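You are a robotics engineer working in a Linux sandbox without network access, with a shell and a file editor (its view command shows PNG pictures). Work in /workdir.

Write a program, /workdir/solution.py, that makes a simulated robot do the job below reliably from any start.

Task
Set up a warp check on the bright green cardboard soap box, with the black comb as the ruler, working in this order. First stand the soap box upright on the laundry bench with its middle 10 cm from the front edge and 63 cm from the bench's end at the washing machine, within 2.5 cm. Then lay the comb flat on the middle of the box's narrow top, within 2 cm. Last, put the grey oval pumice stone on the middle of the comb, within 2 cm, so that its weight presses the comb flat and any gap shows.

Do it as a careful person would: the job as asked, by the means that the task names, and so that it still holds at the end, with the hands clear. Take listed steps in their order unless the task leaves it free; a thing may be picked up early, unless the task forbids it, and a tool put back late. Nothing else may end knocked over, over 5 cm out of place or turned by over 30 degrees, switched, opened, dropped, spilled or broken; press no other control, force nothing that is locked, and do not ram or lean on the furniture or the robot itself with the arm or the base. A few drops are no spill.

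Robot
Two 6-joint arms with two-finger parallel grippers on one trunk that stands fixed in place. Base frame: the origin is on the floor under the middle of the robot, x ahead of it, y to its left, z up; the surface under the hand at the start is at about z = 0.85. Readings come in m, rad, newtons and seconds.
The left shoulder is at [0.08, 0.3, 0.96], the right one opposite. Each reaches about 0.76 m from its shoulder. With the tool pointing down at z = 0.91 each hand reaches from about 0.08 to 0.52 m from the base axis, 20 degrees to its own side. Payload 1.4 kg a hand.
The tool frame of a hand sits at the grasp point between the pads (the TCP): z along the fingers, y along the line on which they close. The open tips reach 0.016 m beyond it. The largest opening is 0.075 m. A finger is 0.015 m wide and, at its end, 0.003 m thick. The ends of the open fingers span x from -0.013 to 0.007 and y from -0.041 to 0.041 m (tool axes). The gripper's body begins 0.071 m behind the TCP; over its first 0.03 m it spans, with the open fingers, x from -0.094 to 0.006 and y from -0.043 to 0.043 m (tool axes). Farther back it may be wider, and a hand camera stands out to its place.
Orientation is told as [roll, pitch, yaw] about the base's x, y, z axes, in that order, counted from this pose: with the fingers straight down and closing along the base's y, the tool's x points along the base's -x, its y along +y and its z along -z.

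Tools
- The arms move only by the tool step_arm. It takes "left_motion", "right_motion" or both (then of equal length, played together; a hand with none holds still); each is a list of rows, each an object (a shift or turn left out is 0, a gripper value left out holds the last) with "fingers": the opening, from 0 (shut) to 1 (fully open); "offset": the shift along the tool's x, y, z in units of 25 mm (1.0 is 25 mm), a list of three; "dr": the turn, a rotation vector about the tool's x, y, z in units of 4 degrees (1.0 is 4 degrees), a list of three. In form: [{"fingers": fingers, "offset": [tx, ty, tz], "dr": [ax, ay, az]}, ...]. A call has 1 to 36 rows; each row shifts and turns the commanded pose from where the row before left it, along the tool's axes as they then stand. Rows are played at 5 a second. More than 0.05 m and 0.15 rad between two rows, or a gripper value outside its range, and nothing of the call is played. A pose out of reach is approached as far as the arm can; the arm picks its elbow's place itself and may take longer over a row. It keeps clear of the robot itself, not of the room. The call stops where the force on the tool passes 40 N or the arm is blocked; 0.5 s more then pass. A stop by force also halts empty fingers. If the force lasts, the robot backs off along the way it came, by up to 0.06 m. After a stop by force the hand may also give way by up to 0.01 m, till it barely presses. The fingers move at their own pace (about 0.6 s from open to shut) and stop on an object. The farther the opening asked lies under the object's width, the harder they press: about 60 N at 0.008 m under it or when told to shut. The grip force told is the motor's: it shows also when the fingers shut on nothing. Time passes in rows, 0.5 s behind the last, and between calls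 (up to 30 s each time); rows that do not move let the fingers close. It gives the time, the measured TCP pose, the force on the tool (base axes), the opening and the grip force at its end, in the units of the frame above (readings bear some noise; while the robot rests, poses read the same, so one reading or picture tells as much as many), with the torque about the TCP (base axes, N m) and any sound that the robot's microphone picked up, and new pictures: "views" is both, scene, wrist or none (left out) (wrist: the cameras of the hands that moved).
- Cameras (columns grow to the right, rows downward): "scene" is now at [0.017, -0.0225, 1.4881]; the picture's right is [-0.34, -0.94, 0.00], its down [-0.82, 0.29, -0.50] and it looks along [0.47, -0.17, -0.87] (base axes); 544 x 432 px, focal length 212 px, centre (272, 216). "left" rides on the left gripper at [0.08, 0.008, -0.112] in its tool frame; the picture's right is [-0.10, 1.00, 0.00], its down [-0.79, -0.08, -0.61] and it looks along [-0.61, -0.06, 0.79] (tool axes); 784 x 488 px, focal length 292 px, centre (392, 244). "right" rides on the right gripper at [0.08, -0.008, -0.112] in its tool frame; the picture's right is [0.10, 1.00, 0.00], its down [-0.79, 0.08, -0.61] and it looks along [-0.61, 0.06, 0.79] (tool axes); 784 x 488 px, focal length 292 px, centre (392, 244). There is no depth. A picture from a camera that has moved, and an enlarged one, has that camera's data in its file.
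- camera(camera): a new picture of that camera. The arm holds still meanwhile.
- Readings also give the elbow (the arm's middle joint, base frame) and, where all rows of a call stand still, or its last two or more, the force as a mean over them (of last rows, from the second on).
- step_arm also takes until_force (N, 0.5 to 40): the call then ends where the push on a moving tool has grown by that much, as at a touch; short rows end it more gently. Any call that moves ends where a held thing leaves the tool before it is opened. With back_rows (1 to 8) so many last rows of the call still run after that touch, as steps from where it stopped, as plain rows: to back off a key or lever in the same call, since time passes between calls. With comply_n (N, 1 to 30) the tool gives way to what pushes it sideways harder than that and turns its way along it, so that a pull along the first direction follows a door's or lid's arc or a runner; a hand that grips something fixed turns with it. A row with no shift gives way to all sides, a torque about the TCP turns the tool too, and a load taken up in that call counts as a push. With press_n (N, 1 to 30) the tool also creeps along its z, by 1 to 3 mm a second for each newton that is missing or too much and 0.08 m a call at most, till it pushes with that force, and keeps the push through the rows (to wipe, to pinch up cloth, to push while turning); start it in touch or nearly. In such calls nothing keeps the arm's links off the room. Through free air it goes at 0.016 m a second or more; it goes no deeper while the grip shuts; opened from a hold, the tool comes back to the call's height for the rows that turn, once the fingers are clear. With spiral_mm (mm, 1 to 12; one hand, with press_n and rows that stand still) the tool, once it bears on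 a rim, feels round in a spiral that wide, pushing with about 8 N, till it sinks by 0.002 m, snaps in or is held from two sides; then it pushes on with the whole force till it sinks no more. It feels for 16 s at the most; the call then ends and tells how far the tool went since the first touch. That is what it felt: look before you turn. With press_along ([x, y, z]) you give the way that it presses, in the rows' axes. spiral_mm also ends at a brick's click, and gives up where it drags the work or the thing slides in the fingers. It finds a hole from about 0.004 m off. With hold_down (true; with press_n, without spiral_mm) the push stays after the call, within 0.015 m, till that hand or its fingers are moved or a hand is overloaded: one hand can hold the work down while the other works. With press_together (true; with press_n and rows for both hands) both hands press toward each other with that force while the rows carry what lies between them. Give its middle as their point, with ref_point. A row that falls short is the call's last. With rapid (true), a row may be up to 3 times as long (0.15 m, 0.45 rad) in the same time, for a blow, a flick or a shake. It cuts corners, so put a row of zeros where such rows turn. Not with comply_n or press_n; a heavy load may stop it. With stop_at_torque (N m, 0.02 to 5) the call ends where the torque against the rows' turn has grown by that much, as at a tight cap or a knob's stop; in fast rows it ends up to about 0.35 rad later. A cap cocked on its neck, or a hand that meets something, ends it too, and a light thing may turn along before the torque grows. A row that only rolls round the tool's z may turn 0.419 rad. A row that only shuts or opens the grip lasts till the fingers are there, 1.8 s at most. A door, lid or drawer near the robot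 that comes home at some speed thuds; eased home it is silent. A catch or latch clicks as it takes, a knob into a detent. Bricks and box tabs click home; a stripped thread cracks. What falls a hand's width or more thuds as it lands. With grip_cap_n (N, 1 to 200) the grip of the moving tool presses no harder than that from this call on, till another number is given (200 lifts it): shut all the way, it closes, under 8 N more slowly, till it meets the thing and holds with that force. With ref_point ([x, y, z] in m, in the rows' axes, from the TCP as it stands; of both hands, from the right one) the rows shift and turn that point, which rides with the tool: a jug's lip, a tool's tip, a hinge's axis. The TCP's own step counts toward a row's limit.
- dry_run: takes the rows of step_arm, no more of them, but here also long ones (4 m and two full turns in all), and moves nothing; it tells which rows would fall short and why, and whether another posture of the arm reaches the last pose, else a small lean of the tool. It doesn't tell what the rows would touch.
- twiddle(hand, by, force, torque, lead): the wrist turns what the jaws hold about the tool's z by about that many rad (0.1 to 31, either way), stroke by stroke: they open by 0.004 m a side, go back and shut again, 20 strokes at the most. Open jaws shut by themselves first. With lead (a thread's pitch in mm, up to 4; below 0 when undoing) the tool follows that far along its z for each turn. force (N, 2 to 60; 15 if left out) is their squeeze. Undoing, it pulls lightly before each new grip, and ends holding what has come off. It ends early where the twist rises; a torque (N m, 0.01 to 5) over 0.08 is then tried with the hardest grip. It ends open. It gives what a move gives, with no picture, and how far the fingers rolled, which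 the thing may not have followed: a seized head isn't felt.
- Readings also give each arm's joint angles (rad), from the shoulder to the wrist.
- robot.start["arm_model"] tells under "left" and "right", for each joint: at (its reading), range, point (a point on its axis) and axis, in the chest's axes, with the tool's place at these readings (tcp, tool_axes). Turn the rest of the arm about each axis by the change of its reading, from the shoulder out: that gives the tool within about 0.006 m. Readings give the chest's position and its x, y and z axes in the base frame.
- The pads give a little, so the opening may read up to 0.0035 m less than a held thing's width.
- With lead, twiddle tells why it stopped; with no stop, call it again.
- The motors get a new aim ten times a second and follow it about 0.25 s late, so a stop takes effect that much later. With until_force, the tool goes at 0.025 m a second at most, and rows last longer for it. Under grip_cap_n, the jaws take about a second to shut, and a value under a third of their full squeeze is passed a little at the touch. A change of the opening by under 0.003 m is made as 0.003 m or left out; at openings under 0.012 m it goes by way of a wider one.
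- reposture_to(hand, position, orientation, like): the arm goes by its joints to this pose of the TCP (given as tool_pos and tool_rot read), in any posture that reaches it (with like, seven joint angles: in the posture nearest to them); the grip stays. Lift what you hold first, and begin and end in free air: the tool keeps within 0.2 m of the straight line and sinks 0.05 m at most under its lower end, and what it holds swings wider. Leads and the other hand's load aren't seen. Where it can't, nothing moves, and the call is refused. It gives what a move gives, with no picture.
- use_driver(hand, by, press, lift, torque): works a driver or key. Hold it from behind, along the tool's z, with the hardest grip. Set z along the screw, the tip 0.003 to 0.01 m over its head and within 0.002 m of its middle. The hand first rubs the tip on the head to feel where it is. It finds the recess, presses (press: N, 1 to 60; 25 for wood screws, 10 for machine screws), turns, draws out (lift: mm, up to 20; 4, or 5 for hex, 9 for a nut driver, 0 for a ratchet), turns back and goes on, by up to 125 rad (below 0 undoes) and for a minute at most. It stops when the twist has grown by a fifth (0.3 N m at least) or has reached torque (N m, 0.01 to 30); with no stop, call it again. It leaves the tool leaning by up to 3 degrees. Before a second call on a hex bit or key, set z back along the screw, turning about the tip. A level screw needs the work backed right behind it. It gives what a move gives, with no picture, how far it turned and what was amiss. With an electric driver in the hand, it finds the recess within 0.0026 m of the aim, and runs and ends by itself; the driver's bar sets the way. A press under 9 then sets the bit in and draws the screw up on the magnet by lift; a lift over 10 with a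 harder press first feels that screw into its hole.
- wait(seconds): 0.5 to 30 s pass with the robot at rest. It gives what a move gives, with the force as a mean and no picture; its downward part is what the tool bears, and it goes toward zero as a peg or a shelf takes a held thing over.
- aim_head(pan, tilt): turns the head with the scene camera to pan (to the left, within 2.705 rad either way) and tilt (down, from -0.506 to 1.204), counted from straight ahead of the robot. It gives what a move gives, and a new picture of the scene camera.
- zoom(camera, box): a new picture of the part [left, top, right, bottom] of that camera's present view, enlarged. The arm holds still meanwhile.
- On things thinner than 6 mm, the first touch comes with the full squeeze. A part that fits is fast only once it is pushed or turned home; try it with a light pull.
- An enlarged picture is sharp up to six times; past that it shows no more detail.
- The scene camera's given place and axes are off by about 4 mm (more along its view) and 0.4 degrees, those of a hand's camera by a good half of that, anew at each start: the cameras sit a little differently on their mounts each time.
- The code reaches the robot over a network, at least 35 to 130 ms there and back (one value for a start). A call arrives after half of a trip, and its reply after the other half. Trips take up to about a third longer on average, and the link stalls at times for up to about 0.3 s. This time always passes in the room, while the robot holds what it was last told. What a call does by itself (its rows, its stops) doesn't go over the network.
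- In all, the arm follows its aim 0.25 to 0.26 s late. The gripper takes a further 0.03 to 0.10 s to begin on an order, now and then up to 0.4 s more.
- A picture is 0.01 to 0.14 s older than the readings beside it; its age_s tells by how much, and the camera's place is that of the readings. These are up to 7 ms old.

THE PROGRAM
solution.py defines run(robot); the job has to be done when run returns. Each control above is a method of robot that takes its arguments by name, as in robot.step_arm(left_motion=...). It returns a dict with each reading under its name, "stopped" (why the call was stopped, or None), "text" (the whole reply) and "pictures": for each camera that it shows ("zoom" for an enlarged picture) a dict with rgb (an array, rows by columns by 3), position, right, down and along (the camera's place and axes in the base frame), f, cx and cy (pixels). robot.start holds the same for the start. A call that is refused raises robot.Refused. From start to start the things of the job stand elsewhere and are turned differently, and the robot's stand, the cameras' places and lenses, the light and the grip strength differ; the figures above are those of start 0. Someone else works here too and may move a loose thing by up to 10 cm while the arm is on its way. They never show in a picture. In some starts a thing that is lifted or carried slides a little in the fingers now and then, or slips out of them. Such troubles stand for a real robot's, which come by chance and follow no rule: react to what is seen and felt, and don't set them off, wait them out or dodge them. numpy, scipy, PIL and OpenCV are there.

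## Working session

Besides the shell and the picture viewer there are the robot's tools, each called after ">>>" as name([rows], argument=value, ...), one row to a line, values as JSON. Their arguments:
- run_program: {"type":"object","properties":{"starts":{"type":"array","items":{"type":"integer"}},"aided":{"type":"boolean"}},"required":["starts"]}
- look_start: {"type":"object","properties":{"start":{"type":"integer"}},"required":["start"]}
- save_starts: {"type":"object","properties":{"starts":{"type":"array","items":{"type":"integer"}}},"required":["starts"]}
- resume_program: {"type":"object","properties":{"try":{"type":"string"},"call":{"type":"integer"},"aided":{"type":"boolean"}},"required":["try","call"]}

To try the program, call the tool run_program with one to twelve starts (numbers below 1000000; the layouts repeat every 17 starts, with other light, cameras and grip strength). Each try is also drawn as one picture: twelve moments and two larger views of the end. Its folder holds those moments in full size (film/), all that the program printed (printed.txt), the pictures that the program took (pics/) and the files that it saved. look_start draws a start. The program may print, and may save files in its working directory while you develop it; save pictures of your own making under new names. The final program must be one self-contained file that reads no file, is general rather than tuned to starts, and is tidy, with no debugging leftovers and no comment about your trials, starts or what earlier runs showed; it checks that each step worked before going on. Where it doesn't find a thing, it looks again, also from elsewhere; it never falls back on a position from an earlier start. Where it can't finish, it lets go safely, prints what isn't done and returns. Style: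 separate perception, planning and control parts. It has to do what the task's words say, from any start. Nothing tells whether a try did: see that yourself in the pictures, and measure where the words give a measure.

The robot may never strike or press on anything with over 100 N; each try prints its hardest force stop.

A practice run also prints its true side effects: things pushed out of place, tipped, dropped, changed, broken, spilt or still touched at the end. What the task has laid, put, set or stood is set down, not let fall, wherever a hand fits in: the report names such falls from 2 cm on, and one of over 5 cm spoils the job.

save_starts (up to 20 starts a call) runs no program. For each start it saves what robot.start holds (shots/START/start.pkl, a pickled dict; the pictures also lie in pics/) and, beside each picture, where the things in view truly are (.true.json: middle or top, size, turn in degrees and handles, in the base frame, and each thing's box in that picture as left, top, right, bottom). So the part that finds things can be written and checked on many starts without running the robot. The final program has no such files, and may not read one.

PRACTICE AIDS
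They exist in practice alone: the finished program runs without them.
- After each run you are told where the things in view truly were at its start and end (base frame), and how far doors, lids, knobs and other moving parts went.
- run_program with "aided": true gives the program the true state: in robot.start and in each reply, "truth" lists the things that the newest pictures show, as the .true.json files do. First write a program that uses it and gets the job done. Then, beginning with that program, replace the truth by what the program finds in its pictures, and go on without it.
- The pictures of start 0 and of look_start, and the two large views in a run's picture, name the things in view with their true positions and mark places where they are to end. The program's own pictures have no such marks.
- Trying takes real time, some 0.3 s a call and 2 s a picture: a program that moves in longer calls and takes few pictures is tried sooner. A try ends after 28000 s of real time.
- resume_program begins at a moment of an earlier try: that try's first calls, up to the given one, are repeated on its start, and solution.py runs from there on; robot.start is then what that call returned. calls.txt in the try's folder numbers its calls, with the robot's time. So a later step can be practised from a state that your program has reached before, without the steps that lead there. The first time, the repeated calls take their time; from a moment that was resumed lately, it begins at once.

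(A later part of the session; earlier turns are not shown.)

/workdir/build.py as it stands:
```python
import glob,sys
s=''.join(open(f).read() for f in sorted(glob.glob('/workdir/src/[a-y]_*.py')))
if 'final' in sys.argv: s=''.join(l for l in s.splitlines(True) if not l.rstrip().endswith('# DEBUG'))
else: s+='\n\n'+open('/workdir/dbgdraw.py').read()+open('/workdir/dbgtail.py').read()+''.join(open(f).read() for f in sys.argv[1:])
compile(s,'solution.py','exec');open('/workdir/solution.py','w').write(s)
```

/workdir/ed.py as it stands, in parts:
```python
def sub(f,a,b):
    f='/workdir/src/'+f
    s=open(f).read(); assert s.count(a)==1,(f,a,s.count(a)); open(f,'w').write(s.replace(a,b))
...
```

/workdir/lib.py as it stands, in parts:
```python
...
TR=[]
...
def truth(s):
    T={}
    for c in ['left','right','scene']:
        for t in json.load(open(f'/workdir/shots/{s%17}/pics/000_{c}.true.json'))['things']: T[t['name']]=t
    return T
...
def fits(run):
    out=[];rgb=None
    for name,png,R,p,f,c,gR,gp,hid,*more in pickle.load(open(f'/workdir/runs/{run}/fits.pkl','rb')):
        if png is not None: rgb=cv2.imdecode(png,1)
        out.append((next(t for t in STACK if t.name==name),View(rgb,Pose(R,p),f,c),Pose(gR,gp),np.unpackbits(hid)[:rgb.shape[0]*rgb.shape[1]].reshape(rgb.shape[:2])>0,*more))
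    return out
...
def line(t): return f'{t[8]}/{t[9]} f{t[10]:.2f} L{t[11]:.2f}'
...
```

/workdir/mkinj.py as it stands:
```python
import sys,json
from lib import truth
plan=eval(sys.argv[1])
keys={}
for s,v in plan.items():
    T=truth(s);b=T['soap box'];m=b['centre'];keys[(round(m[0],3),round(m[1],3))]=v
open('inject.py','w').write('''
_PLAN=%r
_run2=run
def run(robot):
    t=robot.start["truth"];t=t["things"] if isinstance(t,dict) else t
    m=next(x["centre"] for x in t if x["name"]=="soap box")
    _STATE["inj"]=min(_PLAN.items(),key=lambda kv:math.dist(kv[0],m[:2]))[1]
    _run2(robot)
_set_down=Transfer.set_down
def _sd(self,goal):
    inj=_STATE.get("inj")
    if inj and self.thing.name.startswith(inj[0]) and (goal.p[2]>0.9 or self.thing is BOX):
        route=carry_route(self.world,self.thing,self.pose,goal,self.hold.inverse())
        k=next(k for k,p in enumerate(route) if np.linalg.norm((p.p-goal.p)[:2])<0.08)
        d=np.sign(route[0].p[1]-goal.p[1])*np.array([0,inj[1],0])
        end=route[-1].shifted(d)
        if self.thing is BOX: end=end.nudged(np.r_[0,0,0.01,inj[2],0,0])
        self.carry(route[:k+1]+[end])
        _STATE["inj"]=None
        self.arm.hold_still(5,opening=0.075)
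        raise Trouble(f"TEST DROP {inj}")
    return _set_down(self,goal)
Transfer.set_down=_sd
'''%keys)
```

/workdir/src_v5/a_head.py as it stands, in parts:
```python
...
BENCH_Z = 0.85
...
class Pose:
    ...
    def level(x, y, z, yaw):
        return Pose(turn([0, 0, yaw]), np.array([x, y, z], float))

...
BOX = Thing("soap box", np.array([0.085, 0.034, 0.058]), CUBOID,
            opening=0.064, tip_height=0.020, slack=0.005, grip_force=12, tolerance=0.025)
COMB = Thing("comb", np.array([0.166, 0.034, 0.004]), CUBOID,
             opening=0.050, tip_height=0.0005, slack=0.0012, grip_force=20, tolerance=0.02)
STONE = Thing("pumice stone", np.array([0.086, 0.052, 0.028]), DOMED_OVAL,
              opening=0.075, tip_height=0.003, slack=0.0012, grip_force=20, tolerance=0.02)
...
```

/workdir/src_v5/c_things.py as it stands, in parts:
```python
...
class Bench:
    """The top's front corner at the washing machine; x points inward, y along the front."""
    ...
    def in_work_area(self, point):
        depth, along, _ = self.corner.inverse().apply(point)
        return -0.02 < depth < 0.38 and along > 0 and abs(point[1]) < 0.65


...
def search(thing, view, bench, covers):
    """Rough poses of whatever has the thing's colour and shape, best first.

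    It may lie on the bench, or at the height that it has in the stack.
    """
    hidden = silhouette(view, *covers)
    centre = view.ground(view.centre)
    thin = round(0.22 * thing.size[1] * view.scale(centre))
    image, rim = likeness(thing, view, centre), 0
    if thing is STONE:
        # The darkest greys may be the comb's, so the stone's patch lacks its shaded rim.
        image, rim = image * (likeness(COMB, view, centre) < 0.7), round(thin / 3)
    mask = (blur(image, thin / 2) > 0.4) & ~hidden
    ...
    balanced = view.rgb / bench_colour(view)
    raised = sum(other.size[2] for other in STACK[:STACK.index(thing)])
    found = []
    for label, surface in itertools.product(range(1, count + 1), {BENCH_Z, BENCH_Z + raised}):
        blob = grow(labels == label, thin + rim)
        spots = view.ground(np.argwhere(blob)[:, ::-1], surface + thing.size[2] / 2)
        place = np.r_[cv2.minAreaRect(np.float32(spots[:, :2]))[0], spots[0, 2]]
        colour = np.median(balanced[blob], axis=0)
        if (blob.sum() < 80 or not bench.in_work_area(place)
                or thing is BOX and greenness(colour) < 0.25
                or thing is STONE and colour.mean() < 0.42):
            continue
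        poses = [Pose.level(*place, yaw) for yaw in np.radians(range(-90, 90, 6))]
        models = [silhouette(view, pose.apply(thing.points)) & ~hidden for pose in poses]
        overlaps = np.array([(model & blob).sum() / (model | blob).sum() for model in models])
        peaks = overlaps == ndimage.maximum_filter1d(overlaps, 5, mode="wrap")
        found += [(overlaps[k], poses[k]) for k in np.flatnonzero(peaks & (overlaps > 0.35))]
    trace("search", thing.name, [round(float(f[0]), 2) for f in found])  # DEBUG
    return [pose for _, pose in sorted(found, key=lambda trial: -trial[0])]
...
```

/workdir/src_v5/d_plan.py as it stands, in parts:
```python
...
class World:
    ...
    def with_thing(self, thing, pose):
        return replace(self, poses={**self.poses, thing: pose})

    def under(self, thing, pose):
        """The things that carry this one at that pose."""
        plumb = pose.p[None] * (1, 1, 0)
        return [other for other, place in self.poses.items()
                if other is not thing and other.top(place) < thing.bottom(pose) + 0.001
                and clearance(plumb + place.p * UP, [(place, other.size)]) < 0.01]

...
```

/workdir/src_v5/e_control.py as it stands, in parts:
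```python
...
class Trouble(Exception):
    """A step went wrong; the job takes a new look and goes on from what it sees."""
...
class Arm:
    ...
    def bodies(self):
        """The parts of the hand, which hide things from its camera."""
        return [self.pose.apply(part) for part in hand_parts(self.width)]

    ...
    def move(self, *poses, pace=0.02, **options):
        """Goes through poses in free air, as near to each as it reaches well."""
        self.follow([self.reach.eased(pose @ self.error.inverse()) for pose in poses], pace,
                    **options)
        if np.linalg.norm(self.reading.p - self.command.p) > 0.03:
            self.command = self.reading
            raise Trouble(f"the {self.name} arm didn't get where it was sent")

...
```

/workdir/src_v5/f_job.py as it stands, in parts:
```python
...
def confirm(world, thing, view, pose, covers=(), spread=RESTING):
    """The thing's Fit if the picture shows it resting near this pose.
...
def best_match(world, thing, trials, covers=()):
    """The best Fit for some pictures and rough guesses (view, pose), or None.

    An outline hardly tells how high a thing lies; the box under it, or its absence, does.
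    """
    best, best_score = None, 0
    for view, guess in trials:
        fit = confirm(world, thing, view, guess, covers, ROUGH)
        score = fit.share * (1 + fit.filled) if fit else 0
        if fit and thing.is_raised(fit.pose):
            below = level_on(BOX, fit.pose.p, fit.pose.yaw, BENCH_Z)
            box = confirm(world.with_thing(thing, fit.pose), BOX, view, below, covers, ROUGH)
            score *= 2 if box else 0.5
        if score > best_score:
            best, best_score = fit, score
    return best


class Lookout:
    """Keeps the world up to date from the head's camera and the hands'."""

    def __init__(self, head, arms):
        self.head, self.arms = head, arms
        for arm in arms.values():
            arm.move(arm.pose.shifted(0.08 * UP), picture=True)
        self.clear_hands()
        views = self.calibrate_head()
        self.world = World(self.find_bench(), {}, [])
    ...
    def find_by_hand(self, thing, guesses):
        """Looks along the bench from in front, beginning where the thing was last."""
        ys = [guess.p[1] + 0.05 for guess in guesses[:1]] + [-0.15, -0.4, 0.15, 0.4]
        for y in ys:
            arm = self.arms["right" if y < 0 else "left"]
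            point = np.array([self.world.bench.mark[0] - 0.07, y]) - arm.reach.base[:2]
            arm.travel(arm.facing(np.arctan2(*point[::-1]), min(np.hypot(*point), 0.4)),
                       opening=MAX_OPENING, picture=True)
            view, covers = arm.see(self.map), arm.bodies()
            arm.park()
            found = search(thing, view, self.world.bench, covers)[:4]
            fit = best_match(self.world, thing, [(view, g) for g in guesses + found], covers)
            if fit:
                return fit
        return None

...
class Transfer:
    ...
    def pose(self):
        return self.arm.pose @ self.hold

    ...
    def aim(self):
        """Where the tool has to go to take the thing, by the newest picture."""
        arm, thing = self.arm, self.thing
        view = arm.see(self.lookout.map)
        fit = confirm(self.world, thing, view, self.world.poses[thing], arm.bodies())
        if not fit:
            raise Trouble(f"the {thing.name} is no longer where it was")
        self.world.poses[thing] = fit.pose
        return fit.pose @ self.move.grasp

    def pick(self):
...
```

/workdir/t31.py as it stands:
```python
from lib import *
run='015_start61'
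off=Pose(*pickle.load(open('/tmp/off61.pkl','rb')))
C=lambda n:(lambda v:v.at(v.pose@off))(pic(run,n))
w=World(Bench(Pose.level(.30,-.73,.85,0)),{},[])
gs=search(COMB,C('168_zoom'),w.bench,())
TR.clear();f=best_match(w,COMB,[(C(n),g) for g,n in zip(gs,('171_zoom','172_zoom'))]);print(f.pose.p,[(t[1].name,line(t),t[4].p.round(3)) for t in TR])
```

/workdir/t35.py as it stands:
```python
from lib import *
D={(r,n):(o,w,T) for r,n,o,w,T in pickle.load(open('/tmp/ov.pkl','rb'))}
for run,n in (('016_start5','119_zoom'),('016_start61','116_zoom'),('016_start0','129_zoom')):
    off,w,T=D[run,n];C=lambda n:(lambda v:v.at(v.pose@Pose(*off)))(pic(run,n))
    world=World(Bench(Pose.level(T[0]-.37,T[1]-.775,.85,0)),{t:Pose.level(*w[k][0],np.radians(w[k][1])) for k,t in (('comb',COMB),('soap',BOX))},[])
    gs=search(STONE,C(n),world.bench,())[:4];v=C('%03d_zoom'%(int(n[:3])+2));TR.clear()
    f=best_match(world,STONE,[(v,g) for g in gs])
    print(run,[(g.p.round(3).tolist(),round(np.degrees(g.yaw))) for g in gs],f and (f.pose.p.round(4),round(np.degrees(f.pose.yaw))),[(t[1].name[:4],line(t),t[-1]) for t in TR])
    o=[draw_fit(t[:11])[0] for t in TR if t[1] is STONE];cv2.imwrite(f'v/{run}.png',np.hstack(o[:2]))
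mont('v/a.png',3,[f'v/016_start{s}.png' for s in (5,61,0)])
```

View /workdir/v/a.png

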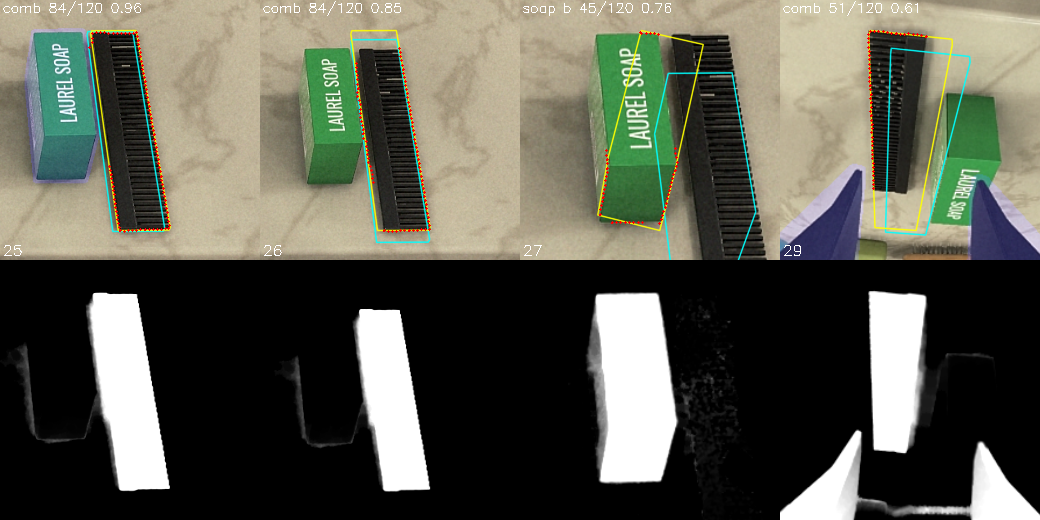

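```bash
cd /workdir && cat > /tmp/e1.py <<'EOF'
import sys; sys.path.insert(0,'/workdir')
from ed import *
sub('f_job.py','''            score *= 2 if box else 0.5
''','''            carried = box and BOX in world.with_thing(BOX, box.pose).under(thing, fit.pose)
            score *= 2 if carried else 0.5
''')
sub('f_job.py','''class Lookout:
''','''def find_in(world, thing, view, covers, guesses=()):
    """The thing's best Fit anywhere in a picture of a hand's camera, or None."""
    guesses = [*guesses, *search(thing, view, world.bench, covers)[:4]]
    return best_match(world, thing, [(view, guess) for guess in guesses], covers)


class Lookout:
''')
sub('f_job.py','''            found = search(thing, view, self.world.bench, covers)[:4]
            fit = best_match(self.world, thing, [(view, g) for g in guesses + found], covers)
''','''            fit = find_in(self.world, thing, view, covers, guesses)
''')
sub('f_job.py','''        fit = confirm(self.world, thing, view, self.world.poses[thing], arm.bodies())
        if not fit:
            raise Trouble(f"the {thing.name} is no longer where it was")
        self.world.poses[thing] = fit.pose
        return fit.pose @ self.move.grasp
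''','''        near = confirm(self.world, thing, view, self.world.poses.pop(thing), arm.bodies())
        fit = near or find_in(self.world, thing, view, arm.bodies())
        if fit:
            self.world.poses[thing] = fit.pose
        if not near:
            raise Trouble(f"the {thing.name} is no longer where it was")
        return fit.pose @ self.move.grasp
''')
sub('d_plan.py','''[(place, other.size)]) < 0.01]''','''[(place, other.size)]) < 0.004]''')
EOF
python3 /tmp/e1.py && cat > t36.py <<'EOF'
from lib import *
F=fits('018_start66')
bench=Bench(Pose.level(.3473,-.729,.85,0))
w=World(bench,{BOX:Pose.level(.4473,-.099,.879,0),STONE:Pose.level(.4377,.3779,.864,0)},[])
TR.clear();f=best_match(w,COMB,[(F[k][1],F[k][2]) for k in (25,26)]);print(f.pose.p,[(t[1].name,line(t),t[4].p.round(3)) for t in TR])
for k in (22,29,33,37,41):
    th,v,g,h,sp,axes,cov=F[k];TR.clear();t0=time.time()
    f=find_in(w,COMB,v,cov);print(k,f and (f.pose.p.round(4),round(np.degrees(f.pose.yaw),1)),[(t[1].name,line(t),t[4].p.round(3).tolist()) if t[0]=='fit' else t for t in TR],round(time.time()-t0,1))
EOF
python3 t36.py; python3 t31.py; python3 t35.py
```

```text
[ 0.44917541 -0.15082614  0.852     ] [('comb', '84/120 f0.96 L0.70', array([ 0.449, -0.151,  0.852])), ('comb', '84/120 f0.85 L0.51', array([ 0.42 , -0.135,  0.91 ])), ('soap box', '45/120 f0.76 L0.38', array([ 0.445, -0.11 ,  0.879]))]
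22 (array([ 0.4627, -0.1603,  0.852 ]), np.float64(0.3)) [('search', 'comb', [0.85, 0.62, 0.49]), ('comb', '72/90 f0.98 L0.77', [0.463, -0.16, 0.852]), ('comb', '21/34 f0.62 L0.16', [0.427, -0.162, 0.91]), ('comb', '59/120 f0.68 L0.45', [0.688, 0.219, 0.91])] 1.8
29 (array([ 0.4497, -0.1509,  0.852 ]), np.float64(0.4)) [('search', 'comb', [0.87, 0.42, 0.55, 0.64, 0.66]), ('comb', '103/120 f0.95 L0.72', [0.45, -0.151, 0.852]), ('comb', '87/120 f0.61 L0.67', [0.69, 0.285, 0.91]), ('soap box', '0/120 f0.00 L0.01', [0.69, 0.285, 0.879]), ('comb', '80/106 f0.63 L0.71', [0.695, 0.185, 0.91]), ('soap box', '0/119 f0.00 L0.01', [0.695, 0.185, 0.879]), ('comb', '25/37 f0.71 L0.69', [0.689, -0.045, 0.91])] 2.2
33 (array([ 0.4499, -0.1508,  0.852 ]), np.float64(0.4)) [('search', 'comb', [0.87, 0.38, 0.66, 0.55, 0.68]), ('comb', '99/120 f0.95 L0.75', [0.45, -0.151, 0.852]), ('comb', '79/120 f0.63 L0.65', [0.681, 0.277, 0.91]), ('soap box', '0/120 f0.00 L0.01', [0.681, 0.277, 0.879]), ('comb', '47/60 f0.74 L0.76', [0.686, -0.043, 0.91]), ('soap box', '0/63 f0.00 L0.02', [0.686, -0.043, 0.879]), ('comb', '103/120 f0.67 L0.72', [0.684, 0.179, 0.91]), ('soap box', '0/120 f0.00 L0.01', [0.684, 0.179, 0.879])] 2.4
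37 (array([ 0.4497, -0.1507,  0.852 ]), np.float64(0.4)) [('search', 'comb', [0.86, 0.43, 0.76, 0.45]), ('comb', '99/120 f0.95 L0.71', [0.45, -0.151, 0.852]), ('comb', '30/37 f0.75 L0.78', [0.706, -0.044, 0.91]), ('comb', '78/120 f0.47 L0.45', [0.693, 0.235, 0.91]), ('comb', '51/120 f0.62 L0.37', [0.413, -0.143, 0.91])] 1.7
41 (array([ 0.4497, -0.1507,  0.852 ]), np.float64(0.4)) [('search', 'comb', [0.87, 0.48, 0.63]), ('comb', '95/116 f0.95 L0.70', [0.45, -0.151, 0.852]), ('comb', '58/101 f0.54 L0.54', [0.703, 0.257, 0.91]), ('comb', '44/113 f0.64 L0.34', [0.419, -0.143, 0.91])] 1.3
[ 0.40420036 -0.20254669  0.91      ] [('comb', '109/120 f1.00 L0.56', array([ 0.437, -0.223,  0.852])), ('comb', '106/120 f0.91 L0.49', array([ 0.404, -0.203,  0.91 ])), ('soap box', '87/120 f0.62 L0.59', array([ 0.409, -0.202,  0.879]))]
016_start5 [([0.426, -0.094, 0.864], 0), ([0.387, -0.085, 0.926], 6)] (array([ 0.4271, -0.0962,  0.864 ]), 2) [('pumi', '91/102 f0.89 L0.85', np.True_), ('pumi', '79/120 f0.74 L0.65', np.False_)]
016_start61 [([0.347, -0.039, 0.926], 12), ([0.382, -0.043, 0.864], 12), ([0.592, -0.647, 0.926], -54)] (array([ 0.3849, -0.0408,  0.864 ]), 16) [('pumi', '82/120 f0.74 L0.56', np.False_), ('pumi', '77/108 f0.88 L0.64', np.True_), ('pumi', '0/0 f0.00 L1.00', np.False_)]
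016_start0 [([0.398, -0.085, 0.926], 0), ([0.438, -0.094, 0.864], -6)] (array([ 0.4386, -0.0939,  0.864 ]), 2) [('pumi', '71/120 f0.76 L0.51', np.False_), ('pumi', '74/87 f0.95 L0.75', np.True_)]
```

```bash
cd /workdir && cat > /tmp/e2.py <<'EOF'
import sys; sys.path.insert(0,'/workdir')
from ed import *
sub('c_things.py','''    It may lie on the bench, or at the height that it has in the stack.
''','''    It may lie on the bench or, near the box's mark, at the height that it has in the stack.
''')
sub('c_things.py','''        if (blob.sum() < 80 or not bench.in_work_area(place)
''','''        if (blob.sum() < 80 or not bench.in_work_area(place)
                or surface > BENCH_Z and math.dist(place, bench.mark) > 0.2
''')
EOF
python3 /tmp/e2.py && python3 t36.py && python3 t31.py
python3 - <<'EOF'
import sys; sys.path.insert(0,'/workdir')
from lib import *
for s in range(17):
    T=truth(s);b=T['laundry bench top']
    print(s,{k[:5]:np.round(T[k]['centre'][:2],2).tolist() for k in T if k in('soap box','comb','pumice','pumice stone')}, [k for k in b], )
EOF
```

```text
[ 0.44917541 -0.15082614  0.852     ] [('comb', '84/120 f0.96 L0.70', array([ 0.449, -0.151,  0.852])), ('comb', '84/120 f0.85 L0.51', array([ 0.42 , -0.135,  0.91 ])), ('soap box', '45/120 f0.76 L0.38', array([ 0.445, -0.11 ,  0.879]))]
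22 (array([ 0.4627, -0.1603,  0.852 ]), np.float64(0.3)) [('search', 'comb', [0.85, 0.62]), ('comb', '72/90 f0.98 L0.77', [0.463, -0.16, 0.852]), ('comb', '21/34 f0.62 L0.16', [0.427, -0.162, 0.91])] 1.0
29 (array([ 0.4497, -0.1509,  0.852 ]), np.float64(0.4)) [('search', 'comb', [0.87, 0.42]), ('comb', '103/120 f0.95 L0.72', [0.45, -0.151, 0.852]), ('comb', '30/120 f0.42 L0.03', [0.386, -0.144, 0.91])] 0.8
33 (array([ 0.4499, -0.1508,  0.852 ]), np.float64(0.4)) [('search', 'comb', [0.87, 0.38]), ('comb', '99/120 f0.95 L0.75', [0.45, -0.151, 0.852]), ('comb', '28/105 f0.37 L0.05', [0.378, -0.143, 0.91])] 0.8
37 (array([ 0.4497, -0.1507,  0.852 ]), np.float64(0.4)) [('search', 'comb', [0.86, 0.43]), ('comb', '99/120 f0.95 L0.71', [0.45, -0.151, 0.852]), ('comb', '51/120 f0.62 L0.37', [0.413, -0.143, 0.91])] 0.8
41 (array([ 0.4497, -0.1507,  0.852 ]), np.float64(0.4)) [('search', 'comb', [0.87, 0.48]), ('comb', '95/116 f0.95 L0.70', [0.45, -0.151, 0.852]), ('comb', '44/113 f0.64 L0.34', [0.419, -0.143, 0.91])] 0.8
[ 0.40420036 -0.20254669  0.91      ] [('comb', '109/120 f1.00 L0.56', array([ 0.437, -0.223,  0.852])), ('comb', '106/120 f0.91 L0.49', array([ 0.404, -0.203,  0.91 ])), ('soap box', '87/120 f0.62 L0.59', array([ 0.409, -0.202,  0.879]))]Traceback (most recent call last):
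  File "<stdin>", line 4, in <module>
KeyError: 'laundry bench top'
```

```bash
cd /workdir && python3 mkinj.py "{15:('comb',0.040),0:('comb',0.046),9:('comb',-0.042),5:('comb',-0.052),3:('comb',0.052),12:('comb',0.060)}" && python3 build.py inject.py && tail -5 solution.py && cat chk.sh lg.sh
```

```text
        _STATE["inj"]=None
        self.arm.hold_still(5,opening=0.075)
        raise Trouble(f"TEST DROP {inj}")
    return _set_down(self,goal)
Transfer.set_down=_sd
#!/bin/bash
# per run: setbacks, failed locates, bad hand fits, big in-hand changes
for d in runs/$1*; do echo "$(basename $d) moves $(grep -c ^MOVE $d/log.txt) locfail $(grep -c FAILED $d/log.txt) heldNone $(grep -c 'HELD None' $d/log.txt) handsearch $(grep -A1 '^search' $d/log.txt | grep -c f292) sup $(grep SUPPORT $d/log.txt | awk '{print $NF}' | tr '\n' ' ') rel $(grep RELEASE $d/log.txt | awk '{print $5}' | tr '\n' ' ')"; done; python3 t18.py $1
#!/bin/bash
for r in "$@"; do echo "== $r"; grep -E "WORLD|MOVE|PRINT|HELD|GRASP|SUPPORT|RELEASE|FAILED|BAD|bare|None 0|stopp|Error|search" runs/$r/log.txt | sed -e 's/ miss inf//g' -e 's/-0\.0 /0 /g' -e 's/ 0\.0 / 0 /g'| cut -c1-165 | awk '/HELD/{printf "%s |",$0;next}{print}'; done
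```

>>> run_program(starts=[15,0,9,5,3,12], aided=true)

```text
start 15: the program ran to its end; ended at 289 s after 155 calls; force stops 0; side effects: ledge comb was dropped, not set down; picture: runs/019_start15/film.png
truly, at the start (base frame, m): soap box middle [0.491, 0.058, 0.879], turned 0.0 degrees; laundry bench top [0.72, 0.045, 0.85], turned -90.0 degrees; comb middle [0.501, -0.178, 0.852], turned 0.0 degrees; pumice stone middle [0.438, 0.38, 0.864], turned 0.0 degrees; cleaning cloth middle [0.487, -0.542, 0.851], its own corners [[0.371, -0.433, 0.851], [0.377, -0.651, 0.851], [0.597, -0.646, 0.851], [0.591, -0.428, 0.851]], 100% lying open; finger ring middle [0.65, 0.19, 0.854], turned -90.0 degrees; bangle middle [0.68, 0.27, 0.854], turned -90.0 degrees; dosing cup middle [0.69, -0.31, 0.899], turned -90.0 degrees; olive soap bar middle [0.67, -0.19, 0.865], turned -96.0 degrees; stain brush middle [0.665, -0.08, 0.867], turned -82.0 degrees; rechargeable battery middle [0.675, 0.094, 0.857], turned -90.0 degrees; capsule bowl middle [0.71, -0.47, 0.876], turned -90.0 degrees; top mending drawer middle [0.571, 0.09, 0.656], slid to 0.0 (shut 0.0, open 0.43); rechargeable battery middle [0.66, 0.014, 0.857], turned -90.0 degrees; top peg drawer middle [0.571, 0.57, 0.656], slid to 0.0 (shut 0.0, open 0.43); left detergent cupboard door middle [0.39, -0.293, 0.456], turned to 0.0 degrees (shut 0.0, open 105.0)
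truly, at the end (base frame, m): soap box middle [0.448, -0.097, 0.879], turned 1.0 degrees; laundry bench top [0.72, 0.045, 0.85], turned -90.0 degrees; comb middle [0.444, -0.097, 0.91], turned 1.0 degrees; pumice stone middle [0.447, -0.098, 0.926], turned 3.0 degrees; cleaning cloth middle [0.487, -0.542, 0.851], its own corners [[0.371, -0.433, 0.851], [0.377, -0.651, 0.851], [0.597, -0.646, 0.851], [0.591, -0.428, 0.851]], 100% lying open
truly, parts that move: top mending drawer slides from 0 (shut) to 430 (open) mm: 0 at the start, 0 to 0 on the way, 0 at the end; top peg drawer slides from 0 (shut) to 430 (open) mm: 0 at the start, 0 to 0 on the way, 0 at the end; left detergent cupboard door turns from 0 (shut) to 105 (open) degrees: 0 at the start, 0 to 0 on the way, 0 at the end; right arm of the reading glasses turns from 0 (shut) to 92 (open) degrees: -0 at the start, -0 to -0 on the way, -0 at the end; left arm of the reading glasses turns from 0 (shut) to 92 (open) degrees: -0 at the start, -0 to -0 on the way, -0 at the end; dosing scale tare button slides from 0 (shut) to 2 (open) mm: -0 at the start, -0 to -0 on the way, -0 at the end; left charger spring contact slides from 0 (shut) to 4 (open) mm: -0 at the start, -0 to -0 on the way, -0 at the end; hand washer crank turns from 0 (shut) to 360 (open) degrees: 0 at the start, 0 to 0 on the way, 0 at the end
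Looking again: TEST DROP ('comb', 0.04).
Looking again: the left arm stopped: stopped in row 14 (left hand): the held thing left the tool; the commanded pose is now the measured one.
Looking again: the right arm stopped: stopped in row 7 (right hand): the held thing left the tool; the commanded pose is now the measured one.
The warp check is set up.

start 0: the program ran to its end; ended at 309 s after 162 calls; force stops 0; side effects: ledge comb was dropped, not set down; picture: runs/019_start0/film.png
truly, at the start (base frame, m): soap box middle [0.544, 0.018, 0.879], turned 0.0 degrees; laundry bench top [0.72, -0.005, 0.85], turned -90.0 degrees; comb middle [0.541, -0.223, 0.852], turned 0.0 degrees; pumice stone middle [0.428, 0.121, 0.864], turned 0.0 degrees; olive soap bar middle [0.67, -0.24, 0.865], turned -96.0 degrees; reading glasses middle [0.675, 0.37, 0.858], turned -86.0 degrees; bangle middle [0.68, 0.22, 0.854], turned -90.0 degrees; dosing cup middle [0.69, -0.36, 0.899], turned -90.0 degrees; cleaning cloth middle [0.487, -0.592, 0.851], its own corners [[0.371, -0.483, 0.851], [0.377, -0.701, 0.851], [0.597, -0.696, 0.851], [0.591, -0.478, 0.851]], 100% lying open; stain brush middle [0.665, -0.13, 0.867], turned -82.0 degrees; top peg drawer middle [0.571, 0.52, 0.656], slid to 0.0 (shut 0.0, open 0.43); rechargeable battery middle [0.66, -0.036, 0.857], turned -90.0 degrees; rechargeable battery middle [0.675, 0.044, 0.857], turned -90.0 degrees; capsule bowl middle [0.71, -0.52, 0.876], turned -90.0 degrees; top mending drawer middle [0.571, 0.04, 0.656], slid to 0.0 (shut 0.0, open 0.43); hand washer crank middle [0.685, 0.6, 0.967], turned to 0.0 degrees (shut 0.0, open 360.0)
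truly, at the end (base frame, m): soap box middle [0.447, -0.146, 0.879], turned 1.0 degrees; laundry bench top [0.72, -0.005, 0.85], turned -90.0 degrees; comb middle [0.443, -0.146, 0.91], turned 1.0 degrees; pumice stone middle [0.446, -0.146, 0.926], turned 1.0 degrees; cleaning cloth middle [0.487, -0.592, 0.851], its own corners [[0.371, -0.483, 0.851], [0.377, -0.701, 0.851], [0.597, -0.696, 0.851], [0.591, -0.478, 0.851]], 100% lying open
truly, parts that move: top peg drawer slides from 0 (shut) to 430 (open) mm: 0 at the start, 0 to 0 on the way, 0 at the end; top mending drawer slides from 0 (shut) to 430 (open) mm: 0 at the start, 0 to 0 on the way, 0 at the end; hand washer crank turns from 0 (shut) to 360 (open) degrees: 0 at the start, 0 to 0 on the way, 0 at the end; right arm of the reading glasses turns from 0 (shut) to 92 (open) degrees: -0 at the start, -0 to -0 on the way, -0 at the end; left arm of the reading glasses turns from 0 (shut) to 92 (open) degrees: -0 at the start, -0 to -0 on the way, -0 at the end; ultrasonic start button slides from 0 (shut) to 3 (open) mm: -0 at the start, -0 to -0 on the way, -0 at the end; left charger spring contact slides from 0 (shut) to 4 (open) mm: -0 at the start, -0 to -0 on the way, -0 at the end; right charger spring contact slides from 0 (shut) to 4 (open) mm: -0 at the start, -0 to -0 on the way, -0 at the end
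Looking again: the soap box is no longer where it was.
Looking again: TEST DROP ('comb', 0.046).
Looking again: the left arm stopped: stopped in row 7 (left hand): the held thing left the tool; the commanded pose is now the measured one.
Looking again: the right arm stopped: stopped in row 8 (right hand): the held thing left the tool; the commanded pose is now the measured one.
Looking again: the right arm stopped: stopped in row 7 (right hand): the held thing left the tool; the commanded pose is now the measured one.
The warp check is set up.

start 9: the program ran to its end; ended at 235 s after 126 calls; force stops 0; side effects: ledge comb was dropped, not set down; picture: runs/019_start9/film.png
truly, at the start (base frame, m): soap box middle [0.467, 0.015, 0.879], turned 0.0 degrees; laundry bench top [0.72, -0.005, 0.85], turned -90.0 degrees; comb middle [0.433, -0.222, 0.852], turned 0.0 degrees; pumice stone middle [0.569, 0.173, 0.864], turned 0.0 degrees; olive soap bar middle [0.67, -0.24, 0.865], turned -96.0 degrees; reading glasses middle [0.675, 0.37, 0.858], turned -86.0 degrees; bangle middle [0.68, 0.22, 0.854], turned -90.0 degrees; finger ring middle [0.65, 0.14, 0.854], turned -90.0 degrees; dosing cup middle [0.69, -0.36, 0.899], turned -90.0 degrees; cleaning cloth middle [0.487, -0.592, 0.851], its own corners [[0.371, -0.483, 0.851], [0.377, -0.701, 0.851], [0.597, -0.696, 0.851], [0.591, -0.478, 0.851]], 100% lying open; stain brush middle [0.665, -0.13, 0.867], turned -82.0 degrees; top peg drawer middle [0.571, 0.52, 0.656], slid to 0.0 (shut 0.0, open 0.43); rechargeable battery middle [0.66, -0.036, 0.857], turned -90.0 degrees; rechargeable battery middle [0.675, 0.044, 0.857], turned -90.0 degrees; capsule bowl middle [0.71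, -0.52, 0.876], turned -90.0 degrees; top mending drawer middle [0.571, 0.04, 0.656], slid to 0.0 (shut 0.0, open 0.43)
truly, at the end (base frame, m): soap box middle [0.447, -0.147, 0.879], turned 0.0 degrees; laundry bench top [0.72, -0.005, 0.85], turned -90.0 degrees; comb middle [0.444, -0.147, 0.91], turned 1.0 degrees; pumice stone middle [0.445, -0.147, 0.926], turned 0.0 degrees; cleaning cloth middle [0.487, -0.592, 0.851], its own corners [[0.371, -0.483, 0.851], [0.377, -0.701, 0.851], [0.597, -0.696, 0.851], [0.591, -0.478, 0.851]], 100% lying open
truly, parts that move: top peg drawer slides from 0 (shut) to 430 (open) mm: 0 at the start, 0 to 0 on the way, 0 at the end; top mending drawer slides from 0 (shut) to 430 (open) mm: 0 at the start, 0 to 0 on the way, 0 at the end; right arm of the reading glasses turns from 0 (shut) to 92 (open) degrees: -0 at the start, -0 to -0 on the way, -0 at the end; left arm of the reading glasses turns from 0 (shut) to 92 (open) degrees: -0 at the start, -0 to -0 on the way, -0 at the end; ultrasonic start button slides from 0 (shut) to 3 (open) mm: -0 at the start, -0 to -0 on the way, -0 at the end; hand washer crank turns from 0 (shut) to 360 (open) degrees: 0 at the start, 0 to 0 on the way, 0 at the end; dosing scale tare button slides from 0 (shut) to 2 (open) mm: -0 at the start, -0 to -0 on the way, -0 at the end; left detergent cupboard door turns from 0 (shut) to 105 (open) degrees: 0 at the start, 0 to 0 on the way, 0 at the end
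Looking again: the soap box is no longer where it was.
Looking again: TEST DROP ('comb', -0.042).
The warp check is set up.

start 5: the program ran to its end; ended at 228 s after 125 calls; force stops 0; side effects: ledge comb was dropped, not set down; picture: runs/019_start5/film.png
truly, at the start (base frame, m): soap box middle [0.473, -0.012, 0.879], turned 0.0 degrees; laundry bench top [0.72, -0.005, 0.85], turned -90.0 degrees; comb middle [0.534, -0.27, 0.852], turned 0.0 degrees; pumice stone middle [0.552, 0.14, 0.864], turned 0.0 degrees; olive soap bar middle [0.67, -0.24, 0.865], turned -96.0 degrees; reading glasses middle [0.675, 0.37, 0.858], turned -86.0 degrees; bangle middle [0.68, 0.22, 0.854], turned -90.0 degrees; dosing cup middle [0.69, -0.36, 0.899], turned -90.0 degrees; finger ring middle [0.65, 0.14, 0.854], turned -90.0 degrees; cleaning cloth middle [0.487, -0.592, 0.851], its own corners [[0.371, -0.483, 0.851], [0.377, -0.701, 0.851], [0.597, -0.696, 0.851], [0.591, -0.478, 0.851]], 100% lying open; stain brush middle [0.665, -0.13, 0.867], turned -82.0 degrees; top peg drawer middle [0.571, 0.52, 0.656], slid to 0.0 (shut 0.0, open 0.43); rechargeable battery middle [0.66, -0.036, 0.857], turned -90.0 degrees; rechargeable battery middle [0.675, 0.044, 0.857], turned -90.0 degrees; capsule bowl middle [0.71, -0.52, 0.876], turned -90.0 degrees; top mending drawer middle [0.571, 0.04, 0.656], slid to 0.0 (shut 0.0, open 0.43)
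truly, at the end (base frame, m): soap box middle [0.448, -0.148, 0.879], turned 0.0 degrees; laundry bench top [0.72, -0.005, 0.85], turned -90.0 degrees; comb middle [0.445, -0.147, 0.91], turned 0.0 degrees; pumice stone middle [0.449, -0.149, 0.926], turned 0.0 degrees; cleaning cloth middle [0.487, -0.592, 0.851], its own corners [[0.371, -0.483, 0.851], [0.377, -0.701, 0.851], [0.597, -0.696, 0.851], [0.591, -0.478, 0.851]], 100% lying open
truly, parts that move: top peg drawer slides from 0 (shut) to 430 (open) mm: 0 at the start, 0 to 0 on the way, 0 at the end; top mending drawer slides from 0 (shut) to 430 (open) mm: 0 at the start, 0 to 0 on the way, 0 at the end; ultrasonic start button slides from 0 (shut) to 3 (open) mm: -0 at the start, -0 to -0 on the way, -0 at the end; hand washer crank turns from 0 (shut) to 360 (open) degrees: 0 at the start, 0 to 0 on the way, 0 at the end; right arm of the reading glasses turns from 0 (shut) to 92 (open) degrees: -0 at the start, -0 to -0 on the way, -0 at the end; left arm of the reading glasses turns from 0 (shut) to 92 (open) degrees: -0 at the start, -0 to -0 on the way, -0 at the end; dosing scale tare button slides from 0 (shut) to 2 (open) mm: -0 at the start, -0 to -0 on the way, -0 at the end; left charger spring contact slides from 0 (shut) to 4 (open) mm: -0 at the start, -0 to -0 on the way, -0 at the end
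Looking again: TEST DROP ('comb', -0.052).
The warp check is set up.

start 3: the program ran to its end; ended at 239 s after 127 calls; force stops 0; side effects: none; picture: runs/019_start3/film.png
truly, at the start (base frame, m): soap box middle [0.506, -0.042, 0.879], turned 0.0 degrees; laundry bench top [0.72, -0.005, 0.85], turned -90.0 degrees; comb middle [0.498, -0.31, 0.852], turned 0.0 degrees; pumice stone middle [0.485, 0.277, 0.864], turned 0.0 degrees; olive soap bar middle [0.67, -0.24, 0.865], turned -96.0 degrees; reading glasses middle [0.675, 0.37, 0.858], turned -86.0 degrees; bangle middle [0.68, 0.22, 0.854], turned -90.0 degrees; dosing cup middle [0.69, -0.36, 0.899], turned -90.0 degrees; finger ring middle [0.65, 0.14, 0.854], turned -90.0 degrees; cleaning cloth middle [0.487, -0.592, 0.851], its own corners [[0.371, -0.483, 0.851], [0.377, -0.701, 0.851], [0.597, -0.696, 0.851], [0.591, -0.478, 0.851]], 100% lying open; stain brush middle [0.665, -0.13, 0.867], turned -82.0 degrees; top peg drawer middle [0.571, 0.52, 0.656], slid to 0.0 (shut 0.0, open 0.43); rechargeable battery middle [0.66, -0.036, 0.857], turned -90.0 degrees; rechargeable battery middle [0.675, 0.044, 0.857], turned -90.0 degrees; capsule bowl middle [0.71, -0.52, 0.876], turned -90.0 degrees; top mending drawer middle [0.571, 0.04, 0.656], slid to 0.0 (shut 0.0, open 0.43)
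truly, at the end (base frame, m): soap box middle [0.449, -0.146, 0.879], turned 1.0 degrees; laundry bench top [0.72, -0.005, 0.85], turned -90.0 degrees; comb middle [0.447, -0.145, 0.91], turned 1.0 degrees; pumice stone middle [0.45, -0.148, 0.926], turned 0.0 degrees; cleaning cloth middle [0.487, -0.592, 0.851], its own corners [[0.371, -0.483, 0.851], [0.377, -0.701, 0.851], [0.597, -0.696, 0.851], [0.591, -0.478, 0.851]], 100% lying open
truly, parts that move: top peg drawer slides from 0 (shut) to 430 (open) mm: 0 at the start, 0 to 0 on the way, 0 at the end; top mending drawer slides from 0 (shut) to 430 (open) mm: 0 at the start, 0 to 0 on the way, 0 at the end; right arm of the reading glasses turns from 0 (shut) to 92 (open) degrees: -0 at the start, -0 to -0 on the way, -0 at the end; left arm of the reading glasses turns from 0 (shut) to 92 (open) degrees: -0 at the start, -0 to -0 on the way, -0 at the end; ultrasonic start button slides from 0 (shut) to 3 (open) mm: -0 at the start, -0 to -0 on the way, -0 at the end; hand washer crank turns from 0 (shut) to 360 (open) degrees: 0 at the start, 0 to 0 on the way, 0 at the end; right charger spring contact slides from 0 (shut) to 4 (open) mm: -0 at the start, -0 to -0 on the way, -0 at the end; left charger spring contact slides from 0 (shut) to 4 (open) mm: -0 at the start, -0 to -0 on the way, -0 at the end
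Looking again: the soap box is no longer where it was.
Looking again: TEST DROP ('comb', 0.052).
The warp check is set up.

start 12: the program ran to its end; ended at 235 s after 129 calls; force stops 0; side effects: none; picture: runs/019_start12/film.png
truly, at the start (base frame, m): soap box middle [0.583, -0.04, 0.879], turned 0.0 degrees; laundry bench top [0.77, -0.055, 0.85], turned -90.0 degrees; comb middle [0.527, -0.342, 0.852], turned 0.0 degrees; pumice stone middle [0.444, 0.142, 0.864], turned 0.0 degrees; olive soap bar middle [0.72, -0.29, 0.865], turned -96.0 degrees; reading glasses middle [0.725, 0.32, 0.858], turned -86.0 degrees; right arm of the reading glasses middle [0.731, 0.321, 0.865], turned to -0.0 degrees (shut 0.0, open 92.0); left arm of the reading glasses middle [0.731, 0.32, 0.859], turned to -0.0 degrees (shut 0.0, open 92.0); stain brush middle [0.715, -0.18, 0.867], turned -82.0 degrees; bangle middle [0.73, 0.17, 0.854], turned -90.0 degrees; dosing cup middle [0.74, -0.41, 0.899], turned -90.0 degrees; top peg drawer middle [0.621, 0.47, 0.656], slid to 0.0 (shut 0.0, open 0.43); finger ring middle [0.7, 0.09, 0.854], turned -90.0 degrees; cleaning cloth middle [0.537, -0.642, 0.851], its own corners [[0.421, -0.533, 0.851], [0.427, -0.751, 0.851], [0.647, -0.746, 0.851], [0.641, -0.528, 0.851]], 100% lying open; rechargeable battery middle [0.71, -0.086, 0.857], turned -90.0 degrees; top mending drawer middle [0.621, -0.01, 0.656], slid to 0.0 (shut 0.0, open 0.43)
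truly, at the end (base frame, m): soap box middle [0.498, -0.197, 0.879], turned 1.0 degrees; laundry bench top [0.77, -0.055, 0.85], turned -90.0 degrees; comb middle [0.494, -0.195, 0.91], turned 1.0 degrees; pumice stone middle [0.497, -0.196, 0.926], turned 1.0 degrees
truly, parts that move: right arm of the reading glasses turns from 0 (shut) to 92 (open) degrees: -0 at the start, -0 to -0 on the way, -0 at the end; left arm of the reading glasses turns from 0 (shut) to 92 (open) degrees: -0 at the start, -0 to -0 on the way, -0 at the end; top peg drawer slides from 0 (shut) to 430 (open) mm: 0 at the start, 0 to 0 on the way, 0 at the end; top mending drawer slides from 0 (shut) to 430 (open) mm: 0 at the start, 0 to 0 on the way, 0 at the end; ultrasonic start button slides from 0 (shut) to 3 (open) mm: -0 at the start, -0 to -0 on the way, -0 at the end; hand washer crank turns from 0 (shut) to 360 (open) degrees: 0 at the start, 0 to 0 on the way, 0 at the end; right charger spring contact slides from 0 (shut) to 4 (open) mm: -0 at the start, -0 to -0 on the way, -0 at the end; dosing scale tare button slides from 0 (shut) to 2 (open) mm: -0 at the start, -0 to -0 on the way, -0 at the end
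Looking again: the comb is no longer where it was.
Looking again: TEST DROP ('comb', 0.06).
The warp check is set up.
```

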